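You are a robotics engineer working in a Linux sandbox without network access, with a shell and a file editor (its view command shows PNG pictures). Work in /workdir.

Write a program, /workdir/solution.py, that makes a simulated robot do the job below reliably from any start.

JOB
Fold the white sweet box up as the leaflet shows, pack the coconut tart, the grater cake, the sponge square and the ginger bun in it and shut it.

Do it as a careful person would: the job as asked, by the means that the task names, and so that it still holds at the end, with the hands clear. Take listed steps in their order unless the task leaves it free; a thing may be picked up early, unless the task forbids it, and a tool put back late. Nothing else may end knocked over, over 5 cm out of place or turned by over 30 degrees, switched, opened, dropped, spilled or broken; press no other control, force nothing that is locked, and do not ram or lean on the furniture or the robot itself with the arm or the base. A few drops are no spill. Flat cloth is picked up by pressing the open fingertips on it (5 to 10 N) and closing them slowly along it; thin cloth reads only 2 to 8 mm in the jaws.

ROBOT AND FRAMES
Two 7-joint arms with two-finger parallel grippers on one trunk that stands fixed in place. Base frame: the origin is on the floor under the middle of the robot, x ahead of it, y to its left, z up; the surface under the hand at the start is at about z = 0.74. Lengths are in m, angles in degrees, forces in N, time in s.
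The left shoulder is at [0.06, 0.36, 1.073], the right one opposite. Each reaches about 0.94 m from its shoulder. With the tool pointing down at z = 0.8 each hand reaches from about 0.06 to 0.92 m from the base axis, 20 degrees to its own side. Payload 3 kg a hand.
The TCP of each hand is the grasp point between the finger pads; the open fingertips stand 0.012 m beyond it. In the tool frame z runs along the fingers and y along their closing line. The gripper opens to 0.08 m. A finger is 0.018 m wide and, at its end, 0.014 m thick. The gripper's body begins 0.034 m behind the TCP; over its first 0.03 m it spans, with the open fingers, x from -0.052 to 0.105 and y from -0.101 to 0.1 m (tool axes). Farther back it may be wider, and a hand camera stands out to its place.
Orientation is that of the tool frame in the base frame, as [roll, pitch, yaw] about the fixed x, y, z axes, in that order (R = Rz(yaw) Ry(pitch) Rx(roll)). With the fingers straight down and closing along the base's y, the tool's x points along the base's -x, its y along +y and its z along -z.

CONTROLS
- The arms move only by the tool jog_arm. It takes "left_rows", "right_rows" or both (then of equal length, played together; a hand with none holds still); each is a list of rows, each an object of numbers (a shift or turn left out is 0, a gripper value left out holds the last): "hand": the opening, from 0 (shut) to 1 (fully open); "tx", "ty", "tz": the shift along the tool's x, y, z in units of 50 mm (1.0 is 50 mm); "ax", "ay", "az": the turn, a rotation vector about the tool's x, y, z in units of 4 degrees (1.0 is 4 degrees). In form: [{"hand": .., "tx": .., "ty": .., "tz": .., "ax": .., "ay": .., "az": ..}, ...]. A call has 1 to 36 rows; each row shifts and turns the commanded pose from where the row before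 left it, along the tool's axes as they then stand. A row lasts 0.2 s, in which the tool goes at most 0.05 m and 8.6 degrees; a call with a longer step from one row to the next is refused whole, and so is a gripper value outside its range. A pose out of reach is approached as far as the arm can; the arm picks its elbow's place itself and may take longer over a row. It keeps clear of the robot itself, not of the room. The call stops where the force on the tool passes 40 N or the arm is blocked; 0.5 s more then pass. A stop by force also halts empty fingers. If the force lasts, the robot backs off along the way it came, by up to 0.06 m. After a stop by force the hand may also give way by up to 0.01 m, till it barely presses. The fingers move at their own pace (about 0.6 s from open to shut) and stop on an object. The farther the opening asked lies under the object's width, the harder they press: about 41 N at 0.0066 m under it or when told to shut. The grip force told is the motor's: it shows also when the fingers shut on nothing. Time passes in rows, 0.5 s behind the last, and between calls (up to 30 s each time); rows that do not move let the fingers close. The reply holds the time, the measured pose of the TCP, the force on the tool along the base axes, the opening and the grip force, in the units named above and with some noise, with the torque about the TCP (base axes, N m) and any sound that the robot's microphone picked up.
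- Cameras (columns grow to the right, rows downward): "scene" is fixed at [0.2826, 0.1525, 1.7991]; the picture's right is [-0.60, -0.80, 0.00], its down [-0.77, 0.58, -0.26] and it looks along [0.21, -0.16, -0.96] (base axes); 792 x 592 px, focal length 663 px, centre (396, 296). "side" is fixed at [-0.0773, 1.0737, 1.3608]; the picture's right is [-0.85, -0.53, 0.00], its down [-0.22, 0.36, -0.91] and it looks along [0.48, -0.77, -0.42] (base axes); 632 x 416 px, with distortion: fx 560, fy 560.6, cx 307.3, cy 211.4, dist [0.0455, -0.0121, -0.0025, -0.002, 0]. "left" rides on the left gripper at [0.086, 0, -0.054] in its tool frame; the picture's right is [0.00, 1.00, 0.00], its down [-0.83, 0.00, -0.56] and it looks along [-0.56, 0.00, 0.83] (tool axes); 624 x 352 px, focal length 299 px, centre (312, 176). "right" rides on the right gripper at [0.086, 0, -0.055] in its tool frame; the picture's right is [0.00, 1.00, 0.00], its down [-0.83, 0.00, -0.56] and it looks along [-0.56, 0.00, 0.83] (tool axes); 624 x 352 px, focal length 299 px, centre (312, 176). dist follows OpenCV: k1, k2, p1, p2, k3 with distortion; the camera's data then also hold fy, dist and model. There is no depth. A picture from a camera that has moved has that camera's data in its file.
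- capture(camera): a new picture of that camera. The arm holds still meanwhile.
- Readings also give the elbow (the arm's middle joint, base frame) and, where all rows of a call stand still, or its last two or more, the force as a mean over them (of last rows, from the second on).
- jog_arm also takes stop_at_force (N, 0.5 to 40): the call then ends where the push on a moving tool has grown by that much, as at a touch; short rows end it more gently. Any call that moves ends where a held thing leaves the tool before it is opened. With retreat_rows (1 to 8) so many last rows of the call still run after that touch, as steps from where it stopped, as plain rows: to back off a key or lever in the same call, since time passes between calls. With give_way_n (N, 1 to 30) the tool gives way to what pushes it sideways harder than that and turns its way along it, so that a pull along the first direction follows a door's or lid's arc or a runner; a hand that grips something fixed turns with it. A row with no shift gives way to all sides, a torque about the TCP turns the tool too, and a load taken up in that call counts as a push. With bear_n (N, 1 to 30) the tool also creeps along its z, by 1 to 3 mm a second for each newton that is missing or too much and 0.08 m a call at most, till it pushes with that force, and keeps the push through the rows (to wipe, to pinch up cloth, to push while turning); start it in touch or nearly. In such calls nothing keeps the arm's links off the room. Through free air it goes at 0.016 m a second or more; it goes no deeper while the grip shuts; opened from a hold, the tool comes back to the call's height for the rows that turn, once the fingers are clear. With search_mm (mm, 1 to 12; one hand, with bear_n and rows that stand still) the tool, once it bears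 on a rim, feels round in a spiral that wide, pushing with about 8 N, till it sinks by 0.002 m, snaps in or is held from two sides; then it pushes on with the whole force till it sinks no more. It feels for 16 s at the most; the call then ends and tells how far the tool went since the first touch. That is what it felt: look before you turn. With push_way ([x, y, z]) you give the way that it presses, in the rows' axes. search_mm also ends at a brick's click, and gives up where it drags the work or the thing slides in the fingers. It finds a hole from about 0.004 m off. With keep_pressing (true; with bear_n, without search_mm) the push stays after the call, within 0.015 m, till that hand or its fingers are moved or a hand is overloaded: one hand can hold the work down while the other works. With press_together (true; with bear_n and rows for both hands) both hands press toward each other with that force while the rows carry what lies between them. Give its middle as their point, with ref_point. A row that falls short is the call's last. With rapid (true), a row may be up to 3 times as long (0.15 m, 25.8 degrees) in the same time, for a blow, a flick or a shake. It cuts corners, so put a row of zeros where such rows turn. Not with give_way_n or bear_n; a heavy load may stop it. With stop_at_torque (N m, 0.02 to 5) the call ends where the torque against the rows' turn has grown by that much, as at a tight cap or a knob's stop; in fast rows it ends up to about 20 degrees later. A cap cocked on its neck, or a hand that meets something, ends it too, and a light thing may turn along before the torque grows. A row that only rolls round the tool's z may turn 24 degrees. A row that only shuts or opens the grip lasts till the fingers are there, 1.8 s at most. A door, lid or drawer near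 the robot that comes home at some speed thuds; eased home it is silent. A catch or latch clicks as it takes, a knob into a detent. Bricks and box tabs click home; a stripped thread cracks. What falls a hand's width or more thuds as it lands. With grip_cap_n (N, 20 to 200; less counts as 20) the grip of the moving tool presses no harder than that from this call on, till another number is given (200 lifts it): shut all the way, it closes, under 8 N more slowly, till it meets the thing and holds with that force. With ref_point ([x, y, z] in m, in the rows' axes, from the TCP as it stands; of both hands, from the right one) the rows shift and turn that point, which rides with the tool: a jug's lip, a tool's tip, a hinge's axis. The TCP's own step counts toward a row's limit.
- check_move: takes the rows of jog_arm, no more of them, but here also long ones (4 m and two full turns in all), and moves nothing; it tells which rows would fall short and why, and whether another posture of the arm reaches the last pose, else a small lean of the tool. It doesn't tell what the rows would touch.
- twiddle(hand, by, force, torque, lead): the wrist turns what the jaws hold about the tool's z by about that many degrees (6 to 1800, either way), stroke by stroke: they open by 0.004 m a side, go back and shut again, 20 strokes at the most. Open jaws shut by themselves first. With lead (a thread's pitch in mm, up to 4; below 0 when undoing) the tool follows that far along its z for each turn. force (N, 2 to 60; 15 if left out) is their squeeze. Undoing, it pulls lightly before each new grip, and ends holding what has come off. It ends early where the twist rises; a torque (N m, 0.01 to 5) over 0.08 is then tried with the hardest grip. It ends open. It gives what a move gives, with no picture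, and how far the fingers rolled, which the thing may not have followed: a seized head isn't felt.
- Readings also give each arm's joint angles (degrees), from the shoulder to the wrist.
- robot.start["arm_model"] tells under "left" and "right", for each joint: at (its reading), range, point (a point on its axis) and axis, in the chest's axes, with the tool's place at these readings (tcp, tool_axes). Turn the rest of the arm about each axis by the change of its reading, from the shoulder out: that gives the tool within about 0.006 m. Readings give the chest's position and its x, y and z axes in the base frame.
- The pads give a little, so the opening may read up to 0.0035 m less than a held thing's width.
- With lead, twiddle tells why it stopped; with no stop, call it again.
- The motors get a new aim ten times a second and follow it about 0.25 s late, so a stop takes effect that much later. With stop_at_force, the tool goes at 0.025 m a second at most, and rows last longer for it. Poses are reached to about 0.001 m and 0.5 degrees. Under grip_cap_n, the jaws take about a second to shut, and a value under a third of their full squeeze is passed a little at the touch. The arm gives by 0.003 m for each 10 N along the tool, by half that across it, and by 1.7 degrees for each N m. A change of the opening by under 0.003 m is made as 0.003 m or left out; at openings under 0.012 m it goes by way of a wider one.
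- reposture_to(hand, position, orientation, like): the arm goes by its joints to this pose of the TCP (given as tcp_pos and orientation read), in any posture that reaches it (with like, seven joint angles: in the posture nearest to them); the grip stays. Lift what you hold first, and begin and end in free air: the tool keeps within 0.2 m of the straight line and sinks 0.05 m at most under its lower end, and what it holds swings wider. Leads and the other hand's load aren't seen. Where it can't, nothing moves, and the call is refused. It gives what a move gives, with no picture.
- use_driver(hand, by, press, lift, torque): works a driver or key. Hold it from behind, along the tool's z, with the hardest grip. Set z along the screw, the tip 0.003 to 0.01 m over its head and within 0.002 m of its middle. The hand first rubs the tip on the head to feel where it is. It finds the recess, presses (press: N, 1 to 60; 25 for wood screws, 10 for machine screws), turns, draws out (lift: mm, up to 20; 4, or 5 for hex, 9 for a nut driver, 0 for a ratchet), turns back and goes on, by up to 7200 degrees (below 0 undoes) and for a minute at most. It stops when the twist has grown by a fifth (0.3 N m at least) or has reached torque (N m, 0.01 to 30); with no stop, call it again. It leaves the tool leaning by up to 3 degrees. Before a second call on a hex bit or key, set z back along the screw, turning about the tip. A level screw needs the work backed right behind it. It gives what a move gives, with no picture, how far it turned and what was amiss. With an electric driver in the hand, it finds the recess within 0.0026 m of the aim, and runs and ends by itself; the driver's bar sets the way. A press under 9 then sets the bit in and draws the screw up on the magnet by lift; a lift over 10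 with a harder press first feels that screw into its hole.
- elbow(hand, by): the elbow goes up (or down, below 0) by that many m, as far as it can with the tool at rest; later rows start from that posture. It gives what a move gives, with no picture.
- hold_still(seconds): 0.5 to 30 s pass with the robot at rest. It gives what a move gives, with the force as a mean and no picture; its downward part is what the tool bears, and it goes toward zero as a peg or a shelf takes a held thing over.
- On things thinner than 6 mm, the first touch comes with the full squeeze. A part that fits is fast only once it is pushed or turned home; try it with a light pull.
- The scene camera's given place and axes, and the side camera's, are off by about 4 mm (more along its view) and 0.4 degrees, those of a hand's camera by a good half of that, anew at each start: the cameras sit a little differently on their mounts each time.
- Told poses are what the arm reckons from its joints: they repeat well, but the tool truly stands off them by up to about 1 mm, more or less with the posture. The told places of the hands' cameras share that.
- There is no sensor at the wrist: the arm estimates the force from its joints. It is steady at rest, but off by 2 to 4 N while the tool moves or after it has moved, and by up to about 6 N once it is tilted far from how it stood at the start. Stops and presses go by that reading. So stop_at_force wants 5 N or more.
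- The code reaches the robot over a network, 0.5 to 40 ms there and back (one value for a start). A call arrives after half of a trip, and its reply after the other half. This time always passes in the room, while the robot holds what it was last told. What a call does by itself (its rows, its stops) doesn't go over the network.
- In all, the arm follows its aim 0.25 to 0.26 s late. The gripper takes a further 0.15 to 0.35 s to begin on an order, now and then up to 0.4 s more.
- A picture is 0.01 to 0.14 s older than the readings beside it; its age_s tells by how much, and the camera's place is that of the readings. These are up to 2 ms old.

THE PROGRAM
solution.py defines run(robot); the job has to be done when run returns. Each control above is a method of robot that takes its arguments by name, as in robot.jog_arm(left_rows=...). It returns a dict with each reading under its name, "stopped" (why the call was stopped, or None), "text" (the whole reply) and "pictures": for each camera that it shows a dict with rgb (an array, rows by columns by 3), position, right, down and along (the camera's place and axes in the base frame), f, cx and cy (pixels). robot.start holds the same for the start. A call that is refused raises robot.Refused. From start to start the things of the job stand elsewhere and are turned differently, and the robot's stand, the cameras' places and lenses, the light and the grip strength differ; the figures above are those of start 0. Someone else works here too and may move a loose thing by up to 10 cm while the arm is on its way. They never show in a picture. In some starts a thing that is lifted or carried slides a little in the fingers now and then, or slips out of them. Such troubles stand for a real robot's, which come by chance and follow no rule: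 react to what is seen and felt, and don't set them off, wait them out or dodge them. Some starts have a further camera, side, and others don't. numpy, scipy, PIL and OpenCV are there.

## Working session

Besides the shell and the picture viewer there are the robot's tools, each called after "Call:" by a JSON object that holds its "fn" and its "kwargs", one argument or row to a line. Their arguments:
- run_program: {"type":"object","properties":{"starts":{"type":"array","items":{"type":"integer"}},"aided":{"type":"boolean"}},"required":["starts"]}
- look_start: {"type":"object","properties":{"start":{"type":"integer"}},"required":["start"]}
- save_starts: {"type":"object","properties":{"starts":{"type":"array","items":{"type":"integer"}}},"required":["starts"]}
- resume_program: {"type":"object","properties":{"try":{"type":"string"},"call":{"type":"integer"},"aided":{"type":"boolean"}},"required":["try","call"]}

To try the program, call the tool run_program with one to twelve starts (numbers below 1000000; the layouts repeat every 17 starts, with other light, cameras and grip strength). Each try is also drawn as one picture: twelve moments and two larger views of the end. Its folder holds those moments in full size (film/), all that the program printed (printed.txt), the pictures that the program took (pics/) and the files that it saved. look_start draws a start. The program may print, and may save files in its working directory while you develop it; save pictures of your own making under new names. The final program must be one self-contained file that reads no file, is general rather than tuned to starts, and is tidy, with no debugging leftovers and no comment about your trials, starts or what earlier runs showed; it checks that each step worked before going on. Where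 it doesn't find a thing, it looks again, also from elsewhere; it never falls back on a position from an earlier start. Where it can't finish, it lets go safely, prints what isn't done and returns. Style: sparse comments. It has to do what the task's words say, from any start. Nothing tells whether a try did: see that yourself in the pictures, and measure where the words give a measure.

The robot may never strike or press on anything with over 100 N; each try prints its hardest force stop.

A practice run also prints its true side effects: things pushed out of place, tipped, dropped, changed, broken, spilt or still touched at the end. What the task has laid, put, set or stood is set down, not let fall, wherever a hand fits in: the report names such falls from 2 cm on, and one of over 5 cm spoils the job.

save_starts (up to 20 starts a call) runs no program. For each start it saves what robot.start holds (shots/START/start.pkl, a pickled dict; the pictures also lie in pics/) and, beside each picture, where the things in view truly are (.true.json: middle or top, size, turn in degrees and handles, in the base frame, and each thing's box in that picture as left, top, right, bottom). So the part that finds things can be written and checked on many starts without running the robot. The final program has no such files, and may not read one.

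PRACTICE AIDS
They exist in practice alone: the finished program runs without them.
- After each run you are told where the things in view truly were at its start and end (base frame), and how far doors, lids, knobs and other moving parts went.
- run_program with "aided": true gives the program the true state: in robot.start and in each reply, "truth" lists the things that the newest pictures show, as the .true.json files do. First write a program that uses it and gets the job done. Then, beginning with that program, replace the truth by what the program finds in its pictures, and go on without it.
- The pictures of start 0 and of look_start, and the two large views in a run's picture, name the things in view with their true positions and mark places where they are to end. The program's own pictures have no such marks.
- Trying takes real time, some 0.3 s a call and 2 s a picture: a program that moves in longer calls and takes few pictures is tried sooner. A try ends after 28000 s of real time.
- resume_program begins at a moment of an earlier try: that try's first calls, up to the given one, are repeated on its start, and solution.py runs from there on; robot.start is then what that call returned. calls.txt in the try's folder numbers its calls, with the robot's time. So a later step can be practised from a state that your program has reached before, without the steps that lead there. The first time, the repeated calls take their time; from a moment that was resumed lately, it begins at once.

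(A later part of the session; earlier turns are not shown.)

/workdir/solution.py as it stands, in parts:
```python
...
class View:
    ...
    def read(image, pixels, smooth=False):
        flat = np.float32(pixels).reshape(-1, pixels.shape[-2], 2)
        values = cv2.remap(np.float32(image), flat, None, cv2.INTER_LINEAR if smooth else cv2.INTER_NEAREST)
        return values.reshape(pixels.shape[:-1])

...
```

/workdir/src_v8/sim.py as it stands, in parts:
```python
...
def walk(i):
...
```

Call:
{"fn": "run_program", "kwargs": {
  "starts": [126,127,128,129,130,131,132,133,134,135,138,140]
}}

```text
start 126: the program ran to its end; ended at 1108 s after 853 calls; force stops 0; side effects: none; picture: runs/178_start126/film.png
truly, at the start (base frame, m): white sweet box middle [0.593, 0.156, 0.741], turned 24.0 degrees; coconut tart middle [0.559, -0.189, 0.762], turned -154.0 degrees; white sweet box inside top [0.592, 0.157, 0.743], turned 24.0 degrees; grater cake middle [0.594, -0.263, 0.762], turned -150.0 degrees; sponge square middle [0.63, -0.337, 0.762], turned -159.0 degrees; ginger bun middle [0.665, -0.411, 0.762], turned -154.0 degrees; cooling board middle [0.612, -0.3, 0.746], turned -154.0 degrees; white sweet box left front ear middle [0.541, 0.01, 0.741], turned to -0.0 degrees (shut 90.0, open 0.0); white sweet box left side middle [0.496, 0.113, 0.741], turned to 0.0 degrees (shut 90.0, open 0.0); white sweet box front wall middle [0.637, 0.054, 0.741], turned to -0.0 degrees (shut 90.0, open 0.0); white sweet box wall top middle [0.648, 0.028, 0.741], turned to -0.0 degrees (shut 90.0, open 0.0); white sweet box left back ear middle [0.451, 0.215, 0.741], turned to 0.0 degrees (shut 90.0, open 0.0); white sweet box inner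 wall middle [0.659, 0.003, 0.741], turned to 0.0 degrees (shut 90.0, open 0.0); white sweet box back wall middle [0.548, 0.258, 0.741], turned to -0.0 degrees (shut 90.0, open 0.0); white sweet box right front ear middle [0.735, 0.095, 0.741], turned to -0.0 degrees (shut 90.0, open 0.0); white sweet box right side middle [0.69, 0.198, 0.741], turned to 0.0 degrees (shut 90.0, open 0.0)
truly, at the end (base frame, m): white sweet box middle [0.564, 0.116, 0.741], turned 20.0 degrees; coconut tart middle [0.583, 0.162, 0.753], turned -69.0 degrees; white sweet box inside top [0.564, 0.118, 0.743], turned 20.0 degrees; grater cake middle [0.519, 0.139, 0.753], turned -25.0 degrees; sponge square middle [0.609, 0.096, 0.753], turned -25.0 degrees; ginger bun middle [0.543, 0.071, 0.753], turned -89.0 degrees
truly, parts that move: white sweet box left front ear turns from 90 (shut) to 0 (open) degrees: -0 at the start, -34.2 to 114.3 on the way, 89.6 at the end; white sweet box left side turns from 90 (shut) to 0 (open) degrees: 0 at the start, -0.1 to 150.1 on the way, 89.3 at the end; white sweet box front wall turns from 90 (shut) to 0 (open) degrees: -0 at the start, -0.2 to 90.3 on the way, 89.4 at the end; white sweet box wall top turns from 90 (shut) to 0 (open) degrees: -0 at the start, -0.1 to 98.6 on the way, 85.8 at the end; white sweet box left back ear turns from 90 (shut) to 0 (open) degrees: 0 at the start, -34.7 to 154.5 on the way, 90 at the end; white sweet box inner wall turns from 90 (shut) to 0 (open) degrees: 0 at the start, -3.7 to 107.8 on the way, 93.4 at the end; white sweet box back wall turns from 90 (shut) to 0 (open) degrees: -0 at the start, -1.1 to 90.5 on the way, 90.5 at the end; white sweet box right front ear turns from 90 (shut) to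 0 (open) degrees: -0 at the start, -28.7 to 114.5 on the way, 89.6 at the end
While packing the sponge square: the sponge square is not between the jaws
Done.

start 127: the program ran to its end; ended at 978 s after 729 calls; force stops 0; side effects: none; picture: runs/178_start127/film.png
truly, at the start (base frame, m): white sweet box middle [0.594, 0.172, 0.741], turned 26.0 degrees; coconut tart middle [0.608, -0.134, 0.762], turned -78.0 degrees; white sweet box inside top [0.594, 0.173, 0.743], turned 26.0 degrees; grater cake middle [0.688, -0.117, 0.762], turned -74.0 degrees; sponge square middle [0.768, -0.1, 0.762], turned -83.0 degrees; ginger bun middle [0.848, -0.083, 0.762], turned -78.0 degrees; white sweet box back wall middle [0.545, 0.272, 0.741], turned to -0.0 degrees (shut 90.0, open 0.0); white sweet box left back ear middle [0.45, 0.225, 0.741], turned to 0.0 degrees (shut 90.0, open 0.0); white sweet box right back ear middle [0.641, 0.318, 0.741], turned to 0.0 degrees (shut 90.0, open 0.0); white sweet box lid middle [0.499, 0.367, 0.741], turned to 0.0 degrees (shut 90.0, open 0.0); white sweet box left side middle [0.499, 0.125, 0.741], turned to 0.0 degrees (shut 90.0, open 0.0); white sweet box right side middle [0.69, 0.219, 0.741], turned to -0.0 degrees (shut 90.0, open 0.0); white sweet box left lid wing middle [0.411, 0.328, 0.741], turned to 0.0 degrees (shut 90.0, open 0.0); white sweet box right lid wing middle [0.583, 0.412, 0.741], turned to 0.0 degrees (shut 90.0, open 0.0); white sweet box front wall middle [0.643, 0.072, 0.741], turned to -0.0 degrees (shut 90.0, open 0.0); white sweet box lid flap middle [0.454, 0.458, 0.741], turned to 0.0 degrees (shut 90.0, open 0.0)
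truly, at the end (base frame, m): white sweet box middle [0.559, 0.117, 0.741], turned 20.0 degrees; coconut tart middle [0.578, 0.163, 0.753], turned -13.0 degrees; white sweet box inside top [0.558, 0.118, 0.743], turned 20.0 degrees; grater cake middle [0.515, 0.138, 0.753], turned 66.0 degrees; sponge square middle [0.604, 0.098, 0.753], turned 65.0 degrees; ginger bun middle [0.537, 0.073, 0.753], turned 167.0 degrees
truly, parts that move: white sweet box back wall turns from 90 (shut) to 0 (open) degrees: -0 at the start, -1 to 90.5 on the way, 90.5 at the end; white sweet box left back ear turns from 90 (shut) to 0 (open) degrees: 0 at the start, -34.9 to 154.7 on the way, 90 at the end; white sweet box right back ear turns from 90 (shut) to 0 (open) degrees: 0 at the start, -29.2 to 155.1 on the way, 90 at the end; white sweet box lid turns from 90 (shut) to 0 (open) degrees: 0 at the start, -6.9 to 90.9 on the way, 90.9 at the end; white sweet box left side turns from 90 (shut) to 0 (open) degrees: 0 at the start, -0.1 to 150.1 on the way, 89.3 at the end; white sweet box right side turns from 90 (shut) to 0 (open) degrees: -0 at the start, -0.1 to 148.7 on the way, 89.3 at the end; white sweet box left lid wing turns from 90 (shut) to 0 (open) degrees: 0 at the start, 0 to 121.1 on the way, 87.8 at the end; white sweet box right lid wing turns from 90 (shut) to 0 (open) degrees: 0 at the start, 0 to 121 on the way, 87.8 at the end
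Done.

start 128: the program ran to its end; ended at 965 s after 711 calls; force stops 0; side effects: none; picture: runs/178_start128/film.png
truly, at the start (base frame, m): white sweet box middle [0.636, 0.156, 0.741], turned 10.0 degrees; coconut tart middle [0.817, -0.267, 0.762], turned 109.0 degrees; white sweet box inside top [0.636, 0.158, 0.743], turned 10.0 degrees; grater cake middle [0.74, -0.294, 0.762], turned 113.0 degrees; sponge square middle [0.662, -0.321, 0.762], turned 104.0 degrees; ginger bun middle [0.585, -0.348, 0.762], turned 109.0 degrees; white sweet box back wall middle [0.617, 0.266, 0.741], turned to -0.0 degrees (shut 90.0, open 0.0); white sweet box right side middle [0.741, 0.175, 0.741], turned to 0.0 degrees (shut 90.0, open 0.0); white sweet box right back ear middle [0.721, 0.284, 0.741], turned to 0.0 degrees (shut 90.0, open 0.0); white sweet box left side middle [0.532, 0.138, 0.741], turned to 0.0 degrees (shut 90.0, open 0.0); white sweet box front wall middle [0.656, 0.047, 0.741], turned to -0.0 degrees (shut 90.0, open 0.0); white sweet box left back ear middle [0.512, 0.247, 0.741], turned to 0.0 degrees (shut 90.0, open 0.0); white sweet box right front ear middle [0.76, 0.064, 0.741], turned to -0.0 degrees (shut 90.0, open 0.0); white sweet box wall top middle [0.66, 0.019, 0.741], turned to -0.0 degrees (shut 90.0, open 0.0); white sweet box lid middle [0.598, 0.37, 0.741], turned to 0.0 degrees (shut 90.0, open 0.0); white sweet box left front ear middle [0.551, 0.027, 0.741], turned to -0.0 degrees (shut 90.0, open 0.0)
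truly, at the end (base frame, m): white sweet box middle [0.563, 0.118, 0.741], turned 20.0 degrees; coconut tart middle [0.584, 0.164, 0.753], turned 174.0 degrees; white sweet box inside top [0.562, 0.119, 0.743], turned 20.0 degrees; grater cake middle [0.521, 0.139, 0.753], turned -115.0 degrees; sponge square middle [0.61, 0.098, 0.753], turned -115.0 degrees; ginger bun middle [0.542, 0.074, 0.753], turned 174.0 degrees
truly, parts that move: white sweet box back wall turns from 90 (shut) to 0 (open) degrees: -0 at the start, -1.1 to 90.5 on the way, 90.5 at the end; white sweet box right side turns from 90 (shut) to 0 (open) degrees: 0 at the start, 0 to 148.6 on the way, 89.3 at the end; white sweet box right back ear turns from 90 (shut) to 0 (open) degrees: 0 at the start, -28.9 to 154.5 on the way, 90 at the end; white sweet box left side turns from 90 (shut) to 0 (open) degrees: 0 at the start, -0.1 to 149.4 on the way, 89.3 at the end; white sweet box front wall turns from 90 (shut) to 0 (open) degrees: -0 at the start, -0.1 to 90 on the way, 89.4 at the end; white sweet box left back ear turns from 90 (shut) to 0 (open) degrees: 0 at the start, -32.2 to 155 on the way, 90 at the end; white sweet box right front ear turns from 90 (shut) to 0 (open) degrees: -0 at the start, -28.4 to 109.8 on the way, 89.6 at the end; white sweet box wall top turns from 90 (shut) to 0 (open) degrees: -0 at the start, -0.1 to 98.1 on the way, 83.6 at the end
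Done.

start 129: the program ran to its end; ended at 989 s after 739 calls; force stops 0; side effects: none; picture: runs/178_start129/film.png
truly, at the start (base frame, m): white sweet box middle [0.635, 0.219, 0.741], turned 5.0 degrees; coconut tart middle [0.633, -0.254, 0.762], turned -23.0 degrees; white sweet box inside top [0.635, 0.22, 0.743], turned 5.0 degrees; grater cake middle [0.665, -0.178, 0.762], turned -19.0 degrees; sponge square middle [0.698, -0.103, 0.762], turned -28.0 degrees; ginger bun middle [0.73, -0.027, 0.762], turned -23.0 degrees; white sweet box front wall middle [0.645, 0.108, 0.741], turned to -0.0 degrees (shut 90.0, open 0.0); white sweet box right side middle [0.741, 0.228, 0.741], turned to 0.0 degrees (shut 90.0, open 0.0); white sweet box left side middle [0.529, 0.209, 0.741], turned to 0.0 degrees (shut 90.0, open 0.0); white sweet box wall top middle [0.647, 0.08, 0.741], turned to -0.0 degrees (shut 90.0, open 0.0); white sweet box back wall middle [0.625, 0.329, 0.741], turned to -0.0 degrees (shut 90.0, open 0.0); white sweet box right front ear middle [0.75, 0.116, 0.741], turned to -0.0 degrees (shut 90.0, open 0.0); white sweet box left front ear middle [0.539, 0.097, 0.741], turned to -0.0 degrees (shut 90.0, open 0.0); white sweet box inner wall middle [0.649, 0.053, 0.741], turned to 0.0 degrees (shut 90.0, open 0.0); white sweet box right back ear middle [0.731, 0.338, 0.741], turned to 0.0 degrees (shut 90.0, open 0.0); white sweet box left back ear middle [0.52, 0.32, 0.741], turned to 0.0 degrees (shut 90.0, open 0.0)
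truly, at the end (base frame, m): white sweet box middle [0.562, 0.113, 0.741], turned 22.0 degrees; coconut tart middle [0.581, 0.158, 0.753], turned 43.0 degrees; white sweet box inside top [0.561, 0.114, 0.743], turned 22.0 degrees; grater cake middle [0.517, 0.131, 0.753], turned 156.0 degrees; sponge square middle [0.606, 0.093, 0.753], turned 66.0 degrees; ginger bun middle [0.542, 0.068, 0.753], turned 43.0 degrees
truly, parts that move: white sweet box front wall turns from 90 (shut) to 0 (open) degrees: -0 at the start, -0.2 to 90.5 on the way, 89.4 at the end; white sweet box right side turns from 90 (shut) to 0 (open) degrees: 0 at the start, 0 to 148.6 on the way, 89.4 at the end; white sweet box left side turns from 90 (shut) to 0 (open) degrees: 0 at the start, -0.1 to 149.2 on the way, 89.4 at the end; white sweet box wall top turns from 90 (shut) to 0 (open) degrees: -0 at the start, -0.1 to 99.7 on the way, 85.3 at the end; white sweet box back wall turns from 90 (shut) to 0 (open) degrees: -0 at the start, -1.2 to 90.5 on the way, 90.5 at the end; white sweet box right front ear turns from 90 (shut) to 0 (open) degrees: -0 at the start, -28.2 to 114.2 on the way, 89.6 at the end; white sweet box left front ear turns from 90 (shut) to 0 (open) degrees: -0 at the start, -31 to 114.1 on the way, 89.6 at the end; white sweet box inner wall turns from 90 (shut) to 0 (open) degrees: 0 at the start, -4.3 to 109.6 on the way, 93.8 at the end
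Done.

start 130: the program ran to its end; ended at 1198 s after 898 calls; force stops 0; side effects: none; picture: runs/178_start130/film.png
truly, at the start (base frame, m): white sweet box middle [0.574, 0.115, 0.741], turned 11.0 degrees; coconut tart middle [0.527, -0.385, 0.762], turned -12.0 degrees; white sweet box inside top [0.573, 0.116, 0.743], turned 11.0 degrees; grater cake middle [0.544, -0.305, 0.762], turned -8.0 degrees; sponge square middle [0.562, -0.225, 0.762], turned -17.0 degrees; ginger bun middle [0.579, -0.145, 0.762], turned -12.0 degrees; white sweet box right side middle [0.678, 0.135, 0.741], turned to 0.0 degrees (shut 90.0, open 0.0); white sweet box front wall middle [0.595, 0.005, 0.741], turned to -0.0 degrees (shut 90.0, open 0.0); white sweet box back wall middle [0.552, 0.224, 0.741], turned to -0.0 degrees (shut 90.0, open 0.0); white sweet box right front ear middle [0.699, 0.025, 0.741], turned to -0.0 degrees (shut 90.0, open 0.0); white sweet box wall top middle [0.6, -0.022, 0.741], turned to -0.0 degrees (shut 90.0, open 0.0); white sweet box right back ear middle [0.656, 0.244, 0.741], turned to 0.0 degrees (shut 90.0, open 0.0); white sweet box left side middle [0.469, 0.094, 0.741], turned to 0.0 degrees (shut 90.0, open 0.0); cooling board middle [0.553, -0.265, 0.746], turned -12.0 degrees; white sweet box inner wall middle [0.606, -0.049, 0.741], turned to 0.0 degrees (shut 90.0, open 0.0); white sweet box left front ear middle [0.491, -0.016, 0.741], turned to -0.0 degrees (shut 90.0, open 0.0)
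truly, at the end (base frame, m): white sweet box middle [0.561, 0.117, 0.741], turned 20.0 degrees; coconut tart middle [0.581, 0.164, 0.753], turned 8.0 degrees; white sweet box inside top [0.56, 0.118, 0.743], turned 20.0 degrees; grater cake middle [0.516, 0.139, 0.753], turned -115.0 degrees; sponge square middle [0.604, 0.097, 0.753], turned 155.0 degrees; ginger bun middle [0.539, 0.074, 0.753], turned 53.0 degrees
truly, parts that move: white sweet box right side turns from 90 (shut) to 0 (open) degrees: 0 at the start, 0 to 148.8 on the way, 89.3 at the end; white sweet box front wall turns from 90 (shut) to 0 (open) degrees: -0 at the start, -0.1 to 90.4 on the way, 89.4 at the end; white sweet box back wall turns from 90 (shut) to 0 (open) degrees: -0 at the start, -0.9 to 90.5 on the way, 90.5 at the end; white sweet box right front ear turns from 90 (shut) to 0 (open) degrees: -0 at the start, -29.1 to 110.7 on the way, 89.6 at the end; white sweet box wall top turns from 90 (shut) to 0 (open) degrees: -0 at the start, -0.1 to 100.8 on the way, 84.8 at the end; white sweet box right back ear turns from 90 (shut) to 0 (open) degrees: 0 at the start, -29.6 to 154.8 on the way, 90 at the end; white sweet box left side turns from 90 (shut) to 0 (open) degrees: 0 at the start, -0.1 to 149.5 on the way, 89.3 at the end; white sweet box inner wall turns from 90 (shut) to 0 (open) degrees: 0 at the start, -4 to 102.4 on the way, 94.4 at the end
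While packing the grater cake: the grater cake is not between the jaws
While packing the grater cake: the grater cake is not between the jaws
Done.

start 131: the program ran to its end; ended at 970 s after 722 calls; force stops 0; side effects: none; picture: runs/178_start131/film.png
truly, at the start (base frame, m): white sweet box middle [0.57, 0.195, 0.741], turned 19.0 degrees; coconut tart middle [0.632, -0.202, 0.762], turned 55.0 degrees; white sweet box inside top [0.569, 0.197, 0.743], turned 19.0 degrees; grater cake middle [0.565, -0.155, 0.762], turned 59.0 degrees; sponge square middle [0.498, -0.108, 0.762], turned 50.0 degrees; ginger bun middle [0.43, -0.061, 0.762], turned 55.0 degrees; white sweet box left side middle [0.47, 0.16, 0.741], turned to 0.0 degrees (shut 90.0, open 0.0); white sweet box back wall middle [0.533, 0.3, 0.741], turned to -0.0 degrees (shut 90.0, open 0.0); white sweet box front wall middle [0.607, 0.09, 0.741], turned to -0.0 degrees (shut 90.0, open 0.0); white sweet box left back ear middle [0.433, 0.264, 0.741], turned to 0.0 degrees (shut 90.0, open 0.0); white sweet box left front ear middle [0.507, 0.054, 0.741], turned to -0.0 degrees (shut 90.0, open 0.0); white sweet box wall top middle [0.616, 0.064, 0.741], turned to -0.0 degrees (shut 90.0, open 0.0); white sweet box right side middle [0.67, 0.23, 0.741], turned to 0.0 degrees (shut 90.0, open 0.0); cooling board middle [0.531, -0.131, 0.746], turned 55.0 degrees; white sweet box inner wall middle [0.625, 0.038, 0.741], turned to 0.0 degrees (shut 90.0, open 0.0); white sweet box right back ear middle [0.633, 0.335, 0.741], turned to 0.0 degrees (shut 90.0, open 0.0)
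truly, at the end (base frame, m): white sweet box middle [0.521, 0.176, 0.741], turned 18.0 degrees; coconut tart middle [0.543, 0.223, 0.753], turned 118.0 degrees; white sweet box inside top [0.52, 0.178, 0.743], turned 18.0 degrees; grater cake middle [0.477, 0.201, 0.753], turned 153.0 degrees; sponge square middle [0.568, 0.154, 0.753], turned -116.0 degrees; ginger bun middle [0.5, 0.135, 0.753], turned 119.0 degrees
truly, parts that move: white sweet box left side turns from 90 (shut) to 0 (open) degrees: 0 at the start, -0.1 to 150.7 on the way, 89.3 at the end; white sweet box back wall turns from 90 (shut) to 0 (open) degrees: -0 at the start, -0.7 to 90.5 on the way, 90.5 at the end; white sweet box front wall turns from 90 (shut) to 0 (open) degrees: -0 at the start, -0.2 to 90.8 on the way, 89.4 at the end; white sweet box left back ear turns from 90 (shut) to 0 (open) degrees: 0 at the start, -37 to 154.9 on the way, 90 at the end; white sweet box left front ear turns from 90 (shut) to 0 (open) degrees: -0 at the start, -36.5 to 117.4 on the way, 89.6 at the end; white sweet box wall top turns from 90 (shut) to 0 (open) degrees: -0 at the start, -0.1 to 98.1 on the way, 83.4 at the end; white sweet box right side turns from 90 (shut) to 0 (open) degrees: 0 at the start, -0.1 to 148.9 on the way, 89.3 at the end; white sweet box inner wall turns from 90 (shut) to 0 (open) degrees: 0 at the start, 0 to 111.1 on the way, 95.7 at the end
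Done.

start 132: the program ran to its end; ended at 1024 s after 766 calls; force stops 0; side effects: none; picture: runs/178_start132/film.png
truly, at the start (base frame, m): white sweet box middle [0.597, 0.219, 0.741], turned 11.0 degrees; coconut tart middle [0.592, -0.166, 0.762], turned -83.0 degrees; white sweet box inside top [0.597, 0.22, 0.743], turned 11.0 degrees; grater cake middle [0.674, -0.156, 0.762], turned -79.0 degrees; sponge square middle [0.755, -0.147, 0.762], turned -88.0 degrees; ginger bun middle [0.837, -0.137, 0.762], turned -83.0 degrees; white sweet box left side middle [0.493, 0.198, 0.741], turned to 0.0 degrees (shut 90.0, open 0.0); white sweet box left front ear middle [0.515, 0.088, 0.741], turned to -0.0 degrees (shut 90.0, open 0.0); white sweet box front wall middle [0.619, 0.11, 0.741], turned to -0.0 degrees (shut 90.0, open 0.0); cooling board middle [0.715, -0.152, 0.746], turned -83.0 degrees; white sweet box wall top middle [0.624, 0.082, 0.741], turned to -0.0 degrees (shut 90.0, open 0.0); white sweet box left back ear middle [0.472, 0.307, 0.741], turned to 0.0 degrees (shut 90.0, open 0.0); white sweet box inner wall middle [0.63, 0.055, 0.741], turned to 0.0 degrees (shut 90.0, open 0.0); white sweet box back wall middle [0.576, 0.328, 0.741], turned to -0.0 degrees (shut 90.0, open 0.0); white sweet box right side middle [0.702, 0.239, 0.741], turned to 0.0 degrees (shut 90.0, open 0.0); white sweet box right front ear middle [0.723, 0.129, 0.741], turned to -0.0 degrees (shut 90.0, open 0.0)
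truly, at the end (base frame, m): white sweet box middle [0.562, 0.114, 0.741], turned 20.0 degrees; coconut tart middle [0.583, 0.161, 0.753], turned -16.0 degrees; white sweet box inside top [0.562, 0.116, 0.743], turned 20.0 degrees; grater cake middle [0.52, 0.136, 0.753], turned 65.0 degrees; sponge square middle [0.609, 0.093, 0.753], turned 65.0 degrees; ginger bun middle [0.542, 0.072, 0.753], turned 166.0 degrees
truly, parts that move: white sweet box left side turns from 90 (shut) to 0 (open) degrees: 0 at the start, -0.1 to 149.8 on the way, 89.3 at the end; white sweet box left front ear turns from 90 (shut) to 0 (open) degrees: -0 at the start, -33.2 to 112.6 on the way, 89.6 at the end; white sweet box front wall turns from 90 (shut) to 0 (open) degrees: -0 at the start, -0.1 to 90.5 on the way, 89.4 at the end; white sweet box wall top turns from 90 (shut) to 0 (open) degrees: -0 at the start, -0.1 to 100.8 on the way, 85.8 at the end; white sweet box left back ear turns from 90 (shut) to 0 (open) degrees: 0 at the start, -33.7 to 154.1 on the way, 90 at the end; white sweet box inner wall turns from 90 (shut) to 0 (open) degrees: 0 at the start, -4.3 to 103.9 on the way, 93.4 at the end; white sweet box back wall turns from 90 (shut) to 0 (open) degrees: -0 at the start, -1.2 to 90.5 on the way, 90.5 at the end; white sweet box right side turns from 90 (shut) to 0 (open) degrees: 0 at the start, 0 to 148.8 on the way, 89.3 at the end
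Done.

start 133: the program ran to its end; ended at 994 s after 741 calls; force stops 0; side effects: none; picture: runs/178_start133/film.png
truly, at the start (base frame, m): white sweet box middle [0.564, 0.172, 0.741], turned 41.0 degrees; coconut tart middle [0.489, -0.228, 0.762], turned -61.0 degrees; white sweet box inside top [0.563, 0.173, 0.743], turned 41.0 degrees; grater cake middle [0.561, -0.188, 0.762], turned -57.0 degrees; sponge square middle [0.633, -0.148, 0.762], turned -66.0 degrees; ginger bun middle [0.705, -0.108, 0.762], turned -61.0 degrees; cooling board middle [0.597, -0.168, 0.746], turned -61.0 degrees; white sweet box back wall middle [0.491, 0.256, 0.741], turned to -0.0 degrees (shut 90.0, open 0.0); white sweet box left side middle [0.484, 0.102, 0.741], turned to 0.0 degrees (shut 90.0, open 0.0); white sweet box left back ear middle [0.412, 0.186, 0.741], turned to 0.0 degrees (shut 90.0, open 0.0); white sweet box right side middle [0.645, 0.241, 0.741], turned to -0.0 degrees (shut 90.0, open 0.0); white sweet box right back ear middle [0.572, 0.325, 0.741], turned to 0.0 degrees (shut 90.0, open 0.0); white sweet box front wall middle [0.637, 0.087, 0.741], turned to -0.0 degrees (shut 90.0, open 0.0); white sweet box lid middle [0.422, 0.336, 0.741], turned to -0.0 degrees (shut 90.0, open 0.0); white sweet box left front ear middle [0.557, 0.017, 0.741], turned to -0.0 degrees (shut 90.0, open 0.0); white sweet box wall top middle [0.655, 0.066, 0.741], turned to -0.0 degrees (shut 90.0, open 0.0)
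truly, at the end (base frame, m): white sweet box middle [0.564, 0.113, 0.741], turned 20.0 degrees; coconut tart middle [0.585, 0.158, 0.753], turned -41.0 degrees; white sweet box inside top [0.563, 0.114, 0.743], turned 20.0 degrees; grater cake middle [0.521, 0.135, 0.753], turned 65.0 degrees; sponge square middle [0.611, 0.092, 0.753], turned 65.0 degrees; ginger bun middle [0.543, 0.068, 0.753], turned 4.0 degrees
truly, parts that move: white sweet box back wall turns from 90 (shut) to 0 (open) degrees: -0 at the start, -1 to 90.5 on the way, 90.5 at the end; white sweet box left side turns from 90 (shut) to 0 (open) degrees: 0 at the start, 0 to 150.5 on the way, 89.3 at the end; white sweet box left back ear turns from 90 (shut) to 0 (open) degrees: 0 at the start, -36.5 to 154.5 on the way, 90 at the end; white sweet box right side turns from 90 (shut) to 0 (open) degrees: -0 at the start, -0 to 148.6 on the way, 89.3 at the end; white sweet box right back ear turns from 90 (shut) to 0 (open) degrees: 0 at the start, -29 to 154.4 on the way, 90 at the end; white sweet box front wall turns from 90 (shut) to 0 (open) degrees: -0 at the start, -0.3 to 90.9 on the way, 89.4 at the end; white sweet box lid turns from 90 (shut) to 0 (open) degrees: -0 at the start, -7.7 to 91.2 on the way, 91.2 at the end; white sweet box left front ear turns from 90 (shut) to 0 (open) degrees: -0 at the start, -36 to 115.8 on the way, 89.6 at the end
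Done.

start 134: the program ran to its end; ended at 987 s after 717 calls; force stops 0; side effects: none; picture: runs/178_start134/film.png
truly, at the start (base frame, m): white sweet box middle [0.601, 0.178, 0.741], turned -2.0 degrees; coconut tart middle [0.558, -0.089, 0.762], turned -103.0 degrees; white sweet box inside top [0.601, 0.18, 0.743], turned -2.0 degrees; grater cake middle [0.638, -0.107, 0.762], turned -99.0 degrees; sponge square middle [0.718, -0.125, 0.762], turned -108.0 degrees; ginger bun middle [0.798, -0.143, 0.762], turned -103.0 degrees; white sweet box right side middle [0.707, 0.175, 0.741], turned to 0.0 degrees (shut 90.0, open 0.0); white sweet box right back ear middle [0.71, 0.286, 0.741], turned to 0.0 degrees (shut 90.0, open 0.0); white sweet box back wall middle [0.604, 0.29, 0.741], turned to -0.0 degrees (shut 90.0, open 0.0); white sweet box right front ear middle [0.704, 0.063, 0.741], turned to -0.0 degrees (shut 90.0, open 0.0); white sweet box front wall middle [0.598, 0.067, 0.741], turned to -0.0 degrees (shut 90.0, open 0.0); white sweet box wall top middle [0.597, 0.039, 0.741], turned to -0.0 degrees (shut 90.0, open 0.0); white sweet box left side middle [0.495, 0.181, 0.741], turned to 0.0 degrees (shut 90.0, open 0.0); white sweet box left back ear middle [0.498, 0.292, 0.741], turned to 0.0 degrees (shut 90.0, open 0.0); white sweet box inner wall middle [0.596, 0.012, 0.741], turned to 0.0 degrees (shut 90.0, open 0.0); white sweet box right lid wing middle [0.704, 0.396, 0.741], turned to 0.0 degrees (shut 90.0, open 0.0)
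truly, at the end (base frame, m): white sweet box middle [0.561, 0.12, 0.741], turned 20.0 degrees; coconut tart middle [0.582, 0.167, 0.753], turned -37.0 degrees; white sweet box inside top [0.561, 0.121, 0.743], turned 20.0 degrees; grater cake middle [0.517, 0.142, 0.753], turned 66.0 degrees; sponge square middle [0.607, 0.101, 0.753], turned 66.0 degrees; ginger bun middle [0.54, 0.076, 0.753], turned -37.0 degrees
truly, parts that move: white sweet box right side turns from 90 (shut) to 0 (open) degrees: 0 at the start, 0 to 148.4 on the way, 89.3 at the end; white sweet box right back ear turns from 90 (shut) to 0 (open) degrees: 0 at the start, -28.2 to 154.8 on the way, 90 at the end; white sweet box back wall turns from 90 (shut) to 0 (open) degrees: -0 at the start, -1 to 90.5 on the way, 90.5 at the end; white sweet box right front ear turns from 90 (shut) to 0 (open) degrees: -0 at the start, -27.8 to 116.2 on the way, 89.6 at the end; white sweet box front wall turns from 90 (shut) to 0 (open) degrees: -0 at the start, -0.1 to 90.5 on the way, 89.5 at the end; white sweet box wall top turns from 90 (shut) to 0 (open) degrees: -0 at the start, -0.1 to 98.3 on the way, 83.1 at the end; white sweet box left side turns from 90 (shut) to 0 (open) degrees: 0 at the start, -0.1 to 150.3 on the way, 89.3 at the end; white sweet box left back ear turns from 90 (shut) to 0 (open) degrees: 0 at the start, -35.4 to 154.4 on the way, 90 at the end
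Done.

start 135: the program ran to its end; ended at 976 s after 727 calls; force stops 0; side effects: none; picture: runs/178_start135/film.png
truly, at the start (base frame, m): white sweet box middle [0.609, 0.234, 0.741], turned -19.0 degrees; coconut tart middle [0.732, -0.286, 0.762], turned -14.0 degrees; white sweet box inside top [0.61, 0.236, 0.743], turned -19.0 degrees; grater cake middle [0.752, -0.207, 0.762], turned -10.0 degrees; sponge square middle [0.772, -0.127, 0.762], turned -19.0 degrees; ginger bun middle [0.792, -0.048, 0.762], turned -14.0 degrees; white sweet box left side middle [0.509, 0.269, 0.741], turned to 0.0 degrees (shut 90.0, open 0.0); white sweet box left back ear middle [0.546, 0.373, 0.741], turned to 0.0 degrees (shut 90.0, open 0.0); white sweet box back wall middle [0.646, 0.339, 0.741], turned to -0.0 degrees (shut 90.0, open 0.0); white sweet box left front ear middle [0.472, 0.163, 0.741], turned to -0.0 degrees (shut 90.0, open 0.0); cooling board middle [0.762, -0.167, 0.746], turned -14.0 degrees; white sweet box front wall middle [0.572, 0.129, 0.741], turned to -0.0 degrees (shut 90.0, open 0.0); white sweet box wall top middle [0.563, 0.103, 0.741], turned to -0.0 degrees (shut 90.0, open 0.0); white sweet box right side middle [0.709, 0.199, 0.741], turned to 0.0 degrees (shut 90.0, open 0.0); white sweet box left lid wing middle [0.591, 0.474, 0.741], turned to 0.0 degrees (shut 90.0, open 0.0); white sweet box right back ear middle [0.746, 0.304, 0.741], turned to 0.0 degrees (shut 90.0, open 0.0)
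truly, at the end (base frame, m): white sweet box middle [0.593, 0.114, 0.741], turned 9.0 degrees; coconut tart middle [0.621, 0.155, 0.753], turned 41.0 degrees; white sweet box inside top [0.593, 0.116, 0.743], turned 9.0 degrees; grater cake middle [0.556, 0.143, 0.753], turned 144.0 degrees; sponge square middle [0.634, 0.084, 0.753], turned 145.0 degrees; ginger bun middle [0.565, 0.074, 0.753], turned -137.0 degrees
truly, parts that move: white sweet box left side turns from 90 (shut) to 0 (open) degrees: 0 at the start, -0.1 to 149 on the way, 89.3 at the end; white sweet box left back ear turns from 90 (shut) to 0 (open) degrees: 0 at the start, -30.5 to 155.1 on the way, 90 at the end; white sweet box back wall turns from 90 (shut) to 0 (open) degrees: -0 at the start, -0.8 to 90.5 on the way, 90.5 at the end; white sweet box left front ear turns from 90 (shut) to 0 (open) degrees: -0 at the start, -29.9 to 115.2 on the way, 89.6 at the end; white sweet box front wall turns from 90 (shut) to 0 (open) degrees: -0 at the start, -0.2 to 90.5 on the way, 89.5 at the end; white sweet box wall top turns from 90 (shut) to 0 (open) degrees: -0 at the start, -0.2 to 98.4 on the way, 83.1 at the end; white sweet box right side turns from 90 (shut) to 0 (open) degrees: 0 at the start, 0 to 147.4 on the way, 89.3 at the end; white sweet box left lid wing turns from 90 (shut) to 0 (open) degrees: 0 at the start, 0 to 120.8 on the way, 87.8 at the end
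Done.

start 138: the program ran to its end; ended at 999 s after 744 calls; force stops 0; side effects: none; picture: runs/178_start138/film.png
truly, at the start (base frame, m): white sweet box middle [0.517, 0.191, 0.741], turned 50.0 degrees; coconut tart middle [0.457, -0.146, 0.762], turned -87.0 degrees; white sweet box inside top [0.516, 0.192, 0.743], turned 50.0 degrees; grater cake middle [0.539, -0.142, 0.762], turned -83.0 degrees; sponge square middle [0.621, -0.139, 0.762], turned -92.0 degrees; ginger bun middle [0.703, -0.135, 0.762], turned -87.0 degrees; cooling board middle [0.58, -0.14, 0.746], turned -87.0 degrees; white sweet box left front ear middle [0.536, 0.037, 0.741], turned to -0.0 degrees (shut 90.0, open 0.0); white sweet box right side middle [0.585, 0.272, 0.741], turned to -0.0 degrees (shut 90.0, open 0.0); white sweet box right back ear middle [0.5, 0.343, 0.741], turned to 0.0 degrees (shut 90.0, open 0.0); white sweet box right front ear middle [0.672, 0.2, 0.741], turned to -0.0 degrees (shut 90.0, open 0.0); white sweet box back wall middle [0.432, 0.262, 0.741], turned to -0.0 degrees (shut 90.0, open 0.0); leaflet middle [0.865, 0.16, 0.873], turned -100.0 degrees; white sweet box front wall middle [0.603, 0.119, 0.741], turned to -0.0 degrees (shut 90.0, open 0.0); white sweet box right lid wing middle [0.409, 0.405, 0.741], turned to 0.0 degrees (shut 90.0, open 0.0); white sweet box inner wall middle [0.646, 0.084, 0.741], turned to 0.0 degrees (shut 90.0, open 0.0)
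truly, at the end (base frame, m): white sweet box middle [0.561, 0.115, 0.741], turned 21.0 degrees; coconut tart middle [0.58, 0.162, 0.753], turned -22.0 degrees; white sweet box inside top [0.56, 0.117, 0.743], turned 21.0 degrees; grater cake middle [0.518, 0.137, 0.753], turned 66.0 degrees; sponge square middle [0.607, 0.095, 0.753], turned 66.0 degrees; ginger bun middle [0.54, 0.071, 0.753], turned -22.0 degrees
truly, parts that move: white sweet box left front ear turns from 90 (shut) to 0 (open) degrees: -0 at the start, -32.4 to 112.3 on the way, 89.6 at the end; white sweet box right side turns from 90 (shut) to 0 (open) degrees: -0 at the start, -0 to 149 on the way, 89.3 at the end; white sweet box right back ear turns from 90 (shut) to 0 (open) degrees: 0 at the start, -30.6 to 154.6 on the way, 90 at the end; white sweet box right front ear turns from 90 (shut) to 0 (open) degrees: -0 at the start, -30 to 112.1 on the way, 89.6 at the end; white sweet box back wall turns from 90 (shut) to 0 (open) degrees: -0 at the start, -1 to 90.5 on the way, 90.5 at the end; white sweet box front wall turns from 90 (shut) to 0 (open) degrees: -0 at the start, -0.1 to 90.5 on the way, 89.4 at the end; white sweet box right lid wing turns from 90 (shut) to 0 (open) degrees: 0 at the start, 0 to 120.6 on the way, 87.8 at the end; white sweet box inner wall turns from 90 (shut) to 0 (open) degrees: 0 at the start, -3.7 to 109.1 on the way, 95.2 at the end
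Done.

start 140: the program ran to its end; ended at 957 s after 714 calls; force stops 0; side effects: none; picture: runs/178_start140/film.png
truly, at the start (base frame, m): white sweet box middle [0.65, 0.253, 0.741], turned 14.0 degrees; coconut tart middle [0.616, -0.118, 0.762], turned 177.0 degrees; white sweet box inside top [0.65, 0.254, 0.743], turned 14.0 degrees; grater cake middle [0.612, -0.2, 0.762], turned -179.0 degrees; sponge square middle [0.607, -0.282, 0.762], turned 172.0 degrees; ginger bun middle [0.602, -0.364, 0.762], turned 177.0 degrees; cooling board middle [0.609, -0.241, 0.746], turned 177.0 degrees; white sweet box left side middle [0.547, 0.228, 0.741], turned to 0.0 degrees (shut 90.0, open 0.0); white sweet box front wall middle [0.677, 0.145, 0.741], turned to -0.0 degrees (shut 90.0, open 0.0); white sweet box left front ear middle [0.574, 0.118, 0.741], turned to -0.0 degrees (shut 90.0, open 0.0); white sweet box wall top middle [0.683, 0.117, 0.741], turned to -0.0 degrees (shut 90.0, open 0.0); white sweet box back wall middle [0.624, 0.361, 0.741], turned to -0.0 degrees (shut 90.0, open 0.0); white sweet box left back ear middle [0.521, 0.335, 0.741], turned to 0.0 degrees (shut 90.0, open 0.0); white sweet box inner wall middle [0.69, 0.091, 0.741], turned to 0.0 degrees (shut 90.0, open 0.0); white sweet box right side middle [0.754, 0.278, 0.741], turned to 0.0 degrees (shut 90.0, open 0.0); white sweet box right front ear middle [0.78, 0.168, 0.741], turned to -0.0 degrees (shut 90.0, open 0.0)
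truly, at the end (base frame, m): white sweet box middle [0.561, 0.115, 0.741], turned 20.0 degrees; coconut tart middle [0.582, 0.16, 0.753], turned -119.0 degrees; white sweet box inside top [0.561, 0.116, 0.743], turned 20.0 degrees; grater cake middle [0.517, 0.137, 0.753], turned -25.0 degrees; sponge square middle [0.607, 0.094, 0.753], turned -25.0 degrees; ginger bun middle [0.54, 0.071, 0.753], turned -164.0 degrees
truly, parts that move: white sweet box left side turns from 90 (shut) to 0 (open) degrees: 0 at the start, -0.1 to 151.2 on the way, 89.3 at the end; white sweet box front wall turns from 90 (shut) to 0 (open) degrees: -0 at the start, -0.1 to 90.3 on the way, 89.5 at the end; white sweet box left front ear turns from 90 (shut) to 0 (open) degrees: -0 at the start, -38.7 to 112.8 on the way, 89.6 at the end; white sweet box wall top turns from 90 (shut) to 0 (open) degrees: -0 at the start, -0.1 to 99.4 on the way, 82.1 at the end; white sweet box back wall turns from 90 (shut) to 0 (open) degrees: -0 at the start, -1.3 to 90.5 on the way, 90.5 at the end; white sweet box left back ear turns from 90 (shut) to 0 (open) degrees: 0 at the start, -39.1 to 155.1 on the way, 90 at the end; white sweet box inner wall turns from 90 (shut) to 0 (open) degrees: 0 at the start, -4.2 to 109.5 on the way, 97 at the end; white sweet box right side turns from 90 (shut) to 0 (open) degrees: 0 at the start, 0 to 148.5 on the way, 89.3 at the end
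Done.
```

```bash
cd /workdir; cat src/ends.py; python src/ends.py 178; for s in 126 130; do ls runs/178_start$s/film; done
```

```text
import sys,glob,cv2,numpy as np
ims=[]
for d in sorted(glob.glob(f'/workdir/runs/{sys.argv[1]}_*')):
    f=sorted([p for p in glob.glob(d+'/pics/*.png') if 'scene' not in p and 'side' not in p.split('/')[-1]],key=lambda p:int(p.split('/')[-1].split('_')[0]))[-1]
    im=cv2.imread(f); h,w=im.shape[:2]; im=cv2.resize(im[int(h*.12):int(h*.85),int(w*.25):int(w*.75)],(340,280))
    cv2.putText(im,d.split('start')[-1],(4,20),0,.7,(0,255,255),2); ims.append(im)
while len(ims)%4: ims.append(ims[0]*0)
cv2.imwrite('/tmp/m.png',np.vstack([np.hstack(ims[i:i+4]) for i in range(0,len(ims),4)]))
00_0s.png
01_72s.png
02_141s.png
03_234s.png
04_455s.png
05_583s.png
06_702s.png
07_833s.png
08_959s.png
09_1008s.png
10_1061s.png
11_1108s.png
00_0s.png
01_93s.png
02_171s.png
03_348s.png
04_500s.png
05_647s.png
06_763s.png
07_925s.png
08_989s.png
09_1086s.png
10_1136s.png
11_1198s.png
```

View /tmp/m.png

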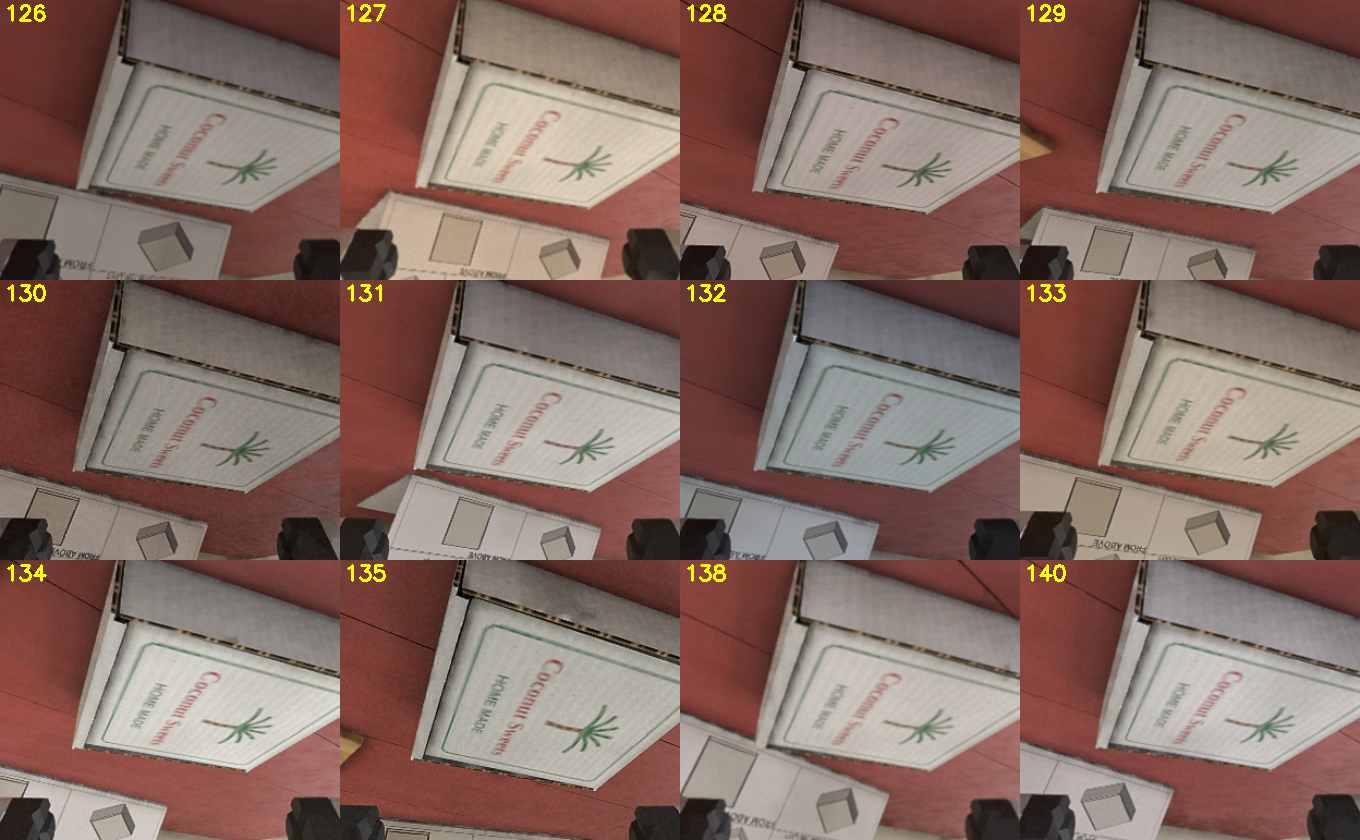

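```bash
cd /workdir; grep -n "#" solution.py | cut -c1-150; python - <<'E'
import ast,re,collections
src=open('solution.py').read(); t=ast.parse(src)
words=collections.Counter(re.findall(r'[A-Za-z_]\w*',src))
for n in ast.walk(t):
    if isinstance(n,(ast.FunctionDef,ast.ClassDef)) and words[n.name]<2 and not n.name.startswith('__'): print('unused def',n.name)
    if isinstance(n,ast.Name) and isinstance(n.ctx,ast.Store) and words[n.id]<2: print('unused name',n.id,n.lineno)
    if isinstance(n,ast.Attribute) and isinstance(n.ctx,ast.Store) and words[n.attr]<2: print('unused attr',n.attr,n.lineno)
    if isinstance(n,(ast.Import,ast.ImportFrom)):
        for a in n.names:
            if words[a.asname or a.name]<2: print('unused import',a.name)
print(re.findall(r'open\(|pickle|\.save|imwrite|print\(.*',src))
E
sed -n 1,30p solution.py; tail -8 solution.py
```

```text
92:# ---------------------------------------------------------------- arm model (the left arm mirrors the right)
478:# ---------------------------------------------------------------- the blank
487:# name: (parent, a point of its crease, the way it runs from there, outline on the flat blank)
562:# ---------------------------------------------------------------- seeing
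564:# log(red / green) and log(green / blue), less those of the table as the same camera sees it
593:# name: (the part of it that has its colours, these, openings to try on it, its place in the box)
617:# round or square, and the radius, height and colours of each band from the foot to the top
1059:# ---------------------------------------------------------------- poses on the box
1060:# A "ways" function gives the variants of one hand's job: for each key, the poses that it has to pass.
1194:# the angles of the front, top and inner creases that the held strip is led through, and the depth of the grip
1204:# the front wall's angle and the bend of the strip beyond it, as the strip is pushed over
1206:# the place (v, z) of the outer fingertip, the opening and the lean, as the strip is hooked down
1308:# stage: (the hand that holds, its ways, the ways of each job of the other hand)
1321:# ---------------------------------------------------------------- handling the card
1472:    # ------------------------------------------------------------ finding room on the table
1581:# ---------------------------------------------------------------- the job
1583:# where both arms reach best: for the tray's walls, for the lid, and for shutting
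1586:# balls on the open fingers, the gripper's body and the wrist, in the tool frame
1748:            # the strip springs back and would wedge between half-open jaws
["print(f'While {label}: {trouble}')", "print('Not done: ' + '; '.join(steps) if steps else 'Done.')"]
"""Fold the sweet box, pack the four sweets and shut it.

Lengths are in mm, angles in degrees. Poses are (point, axes) pairs in the work frame: its origin is
on the table under the middle of the box's base, u runs across the blank, v toward the lid.
"""
from contextlib import suppress
from itertools import cycle, islice

import cv2
import numpy as np
from scipy.linalg import block_diag, cholesky
from scipy.spatial.transform import Rotation

HANDS = ('left', 'right')
CAMERAS = ('scene', *HANDS)
OTHER = {'left': 'right', 'right': 'left'}
SHORT_OF_IT = 'a pose was out of reach'


class Trouble(Exception):
    """A step did not go as planned."""


class OutOfReach(Trouble):
    """An arm fell short of a pose."""


def V(*a):
    return np.array(a, float)

            del steps[label]
        with suppress(Trouble):
            self.withdraw()
        print('Not done: ' + '; '.join(steps) if steps else 'Done.')


def run(robot):
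    Job(robot).work()
```

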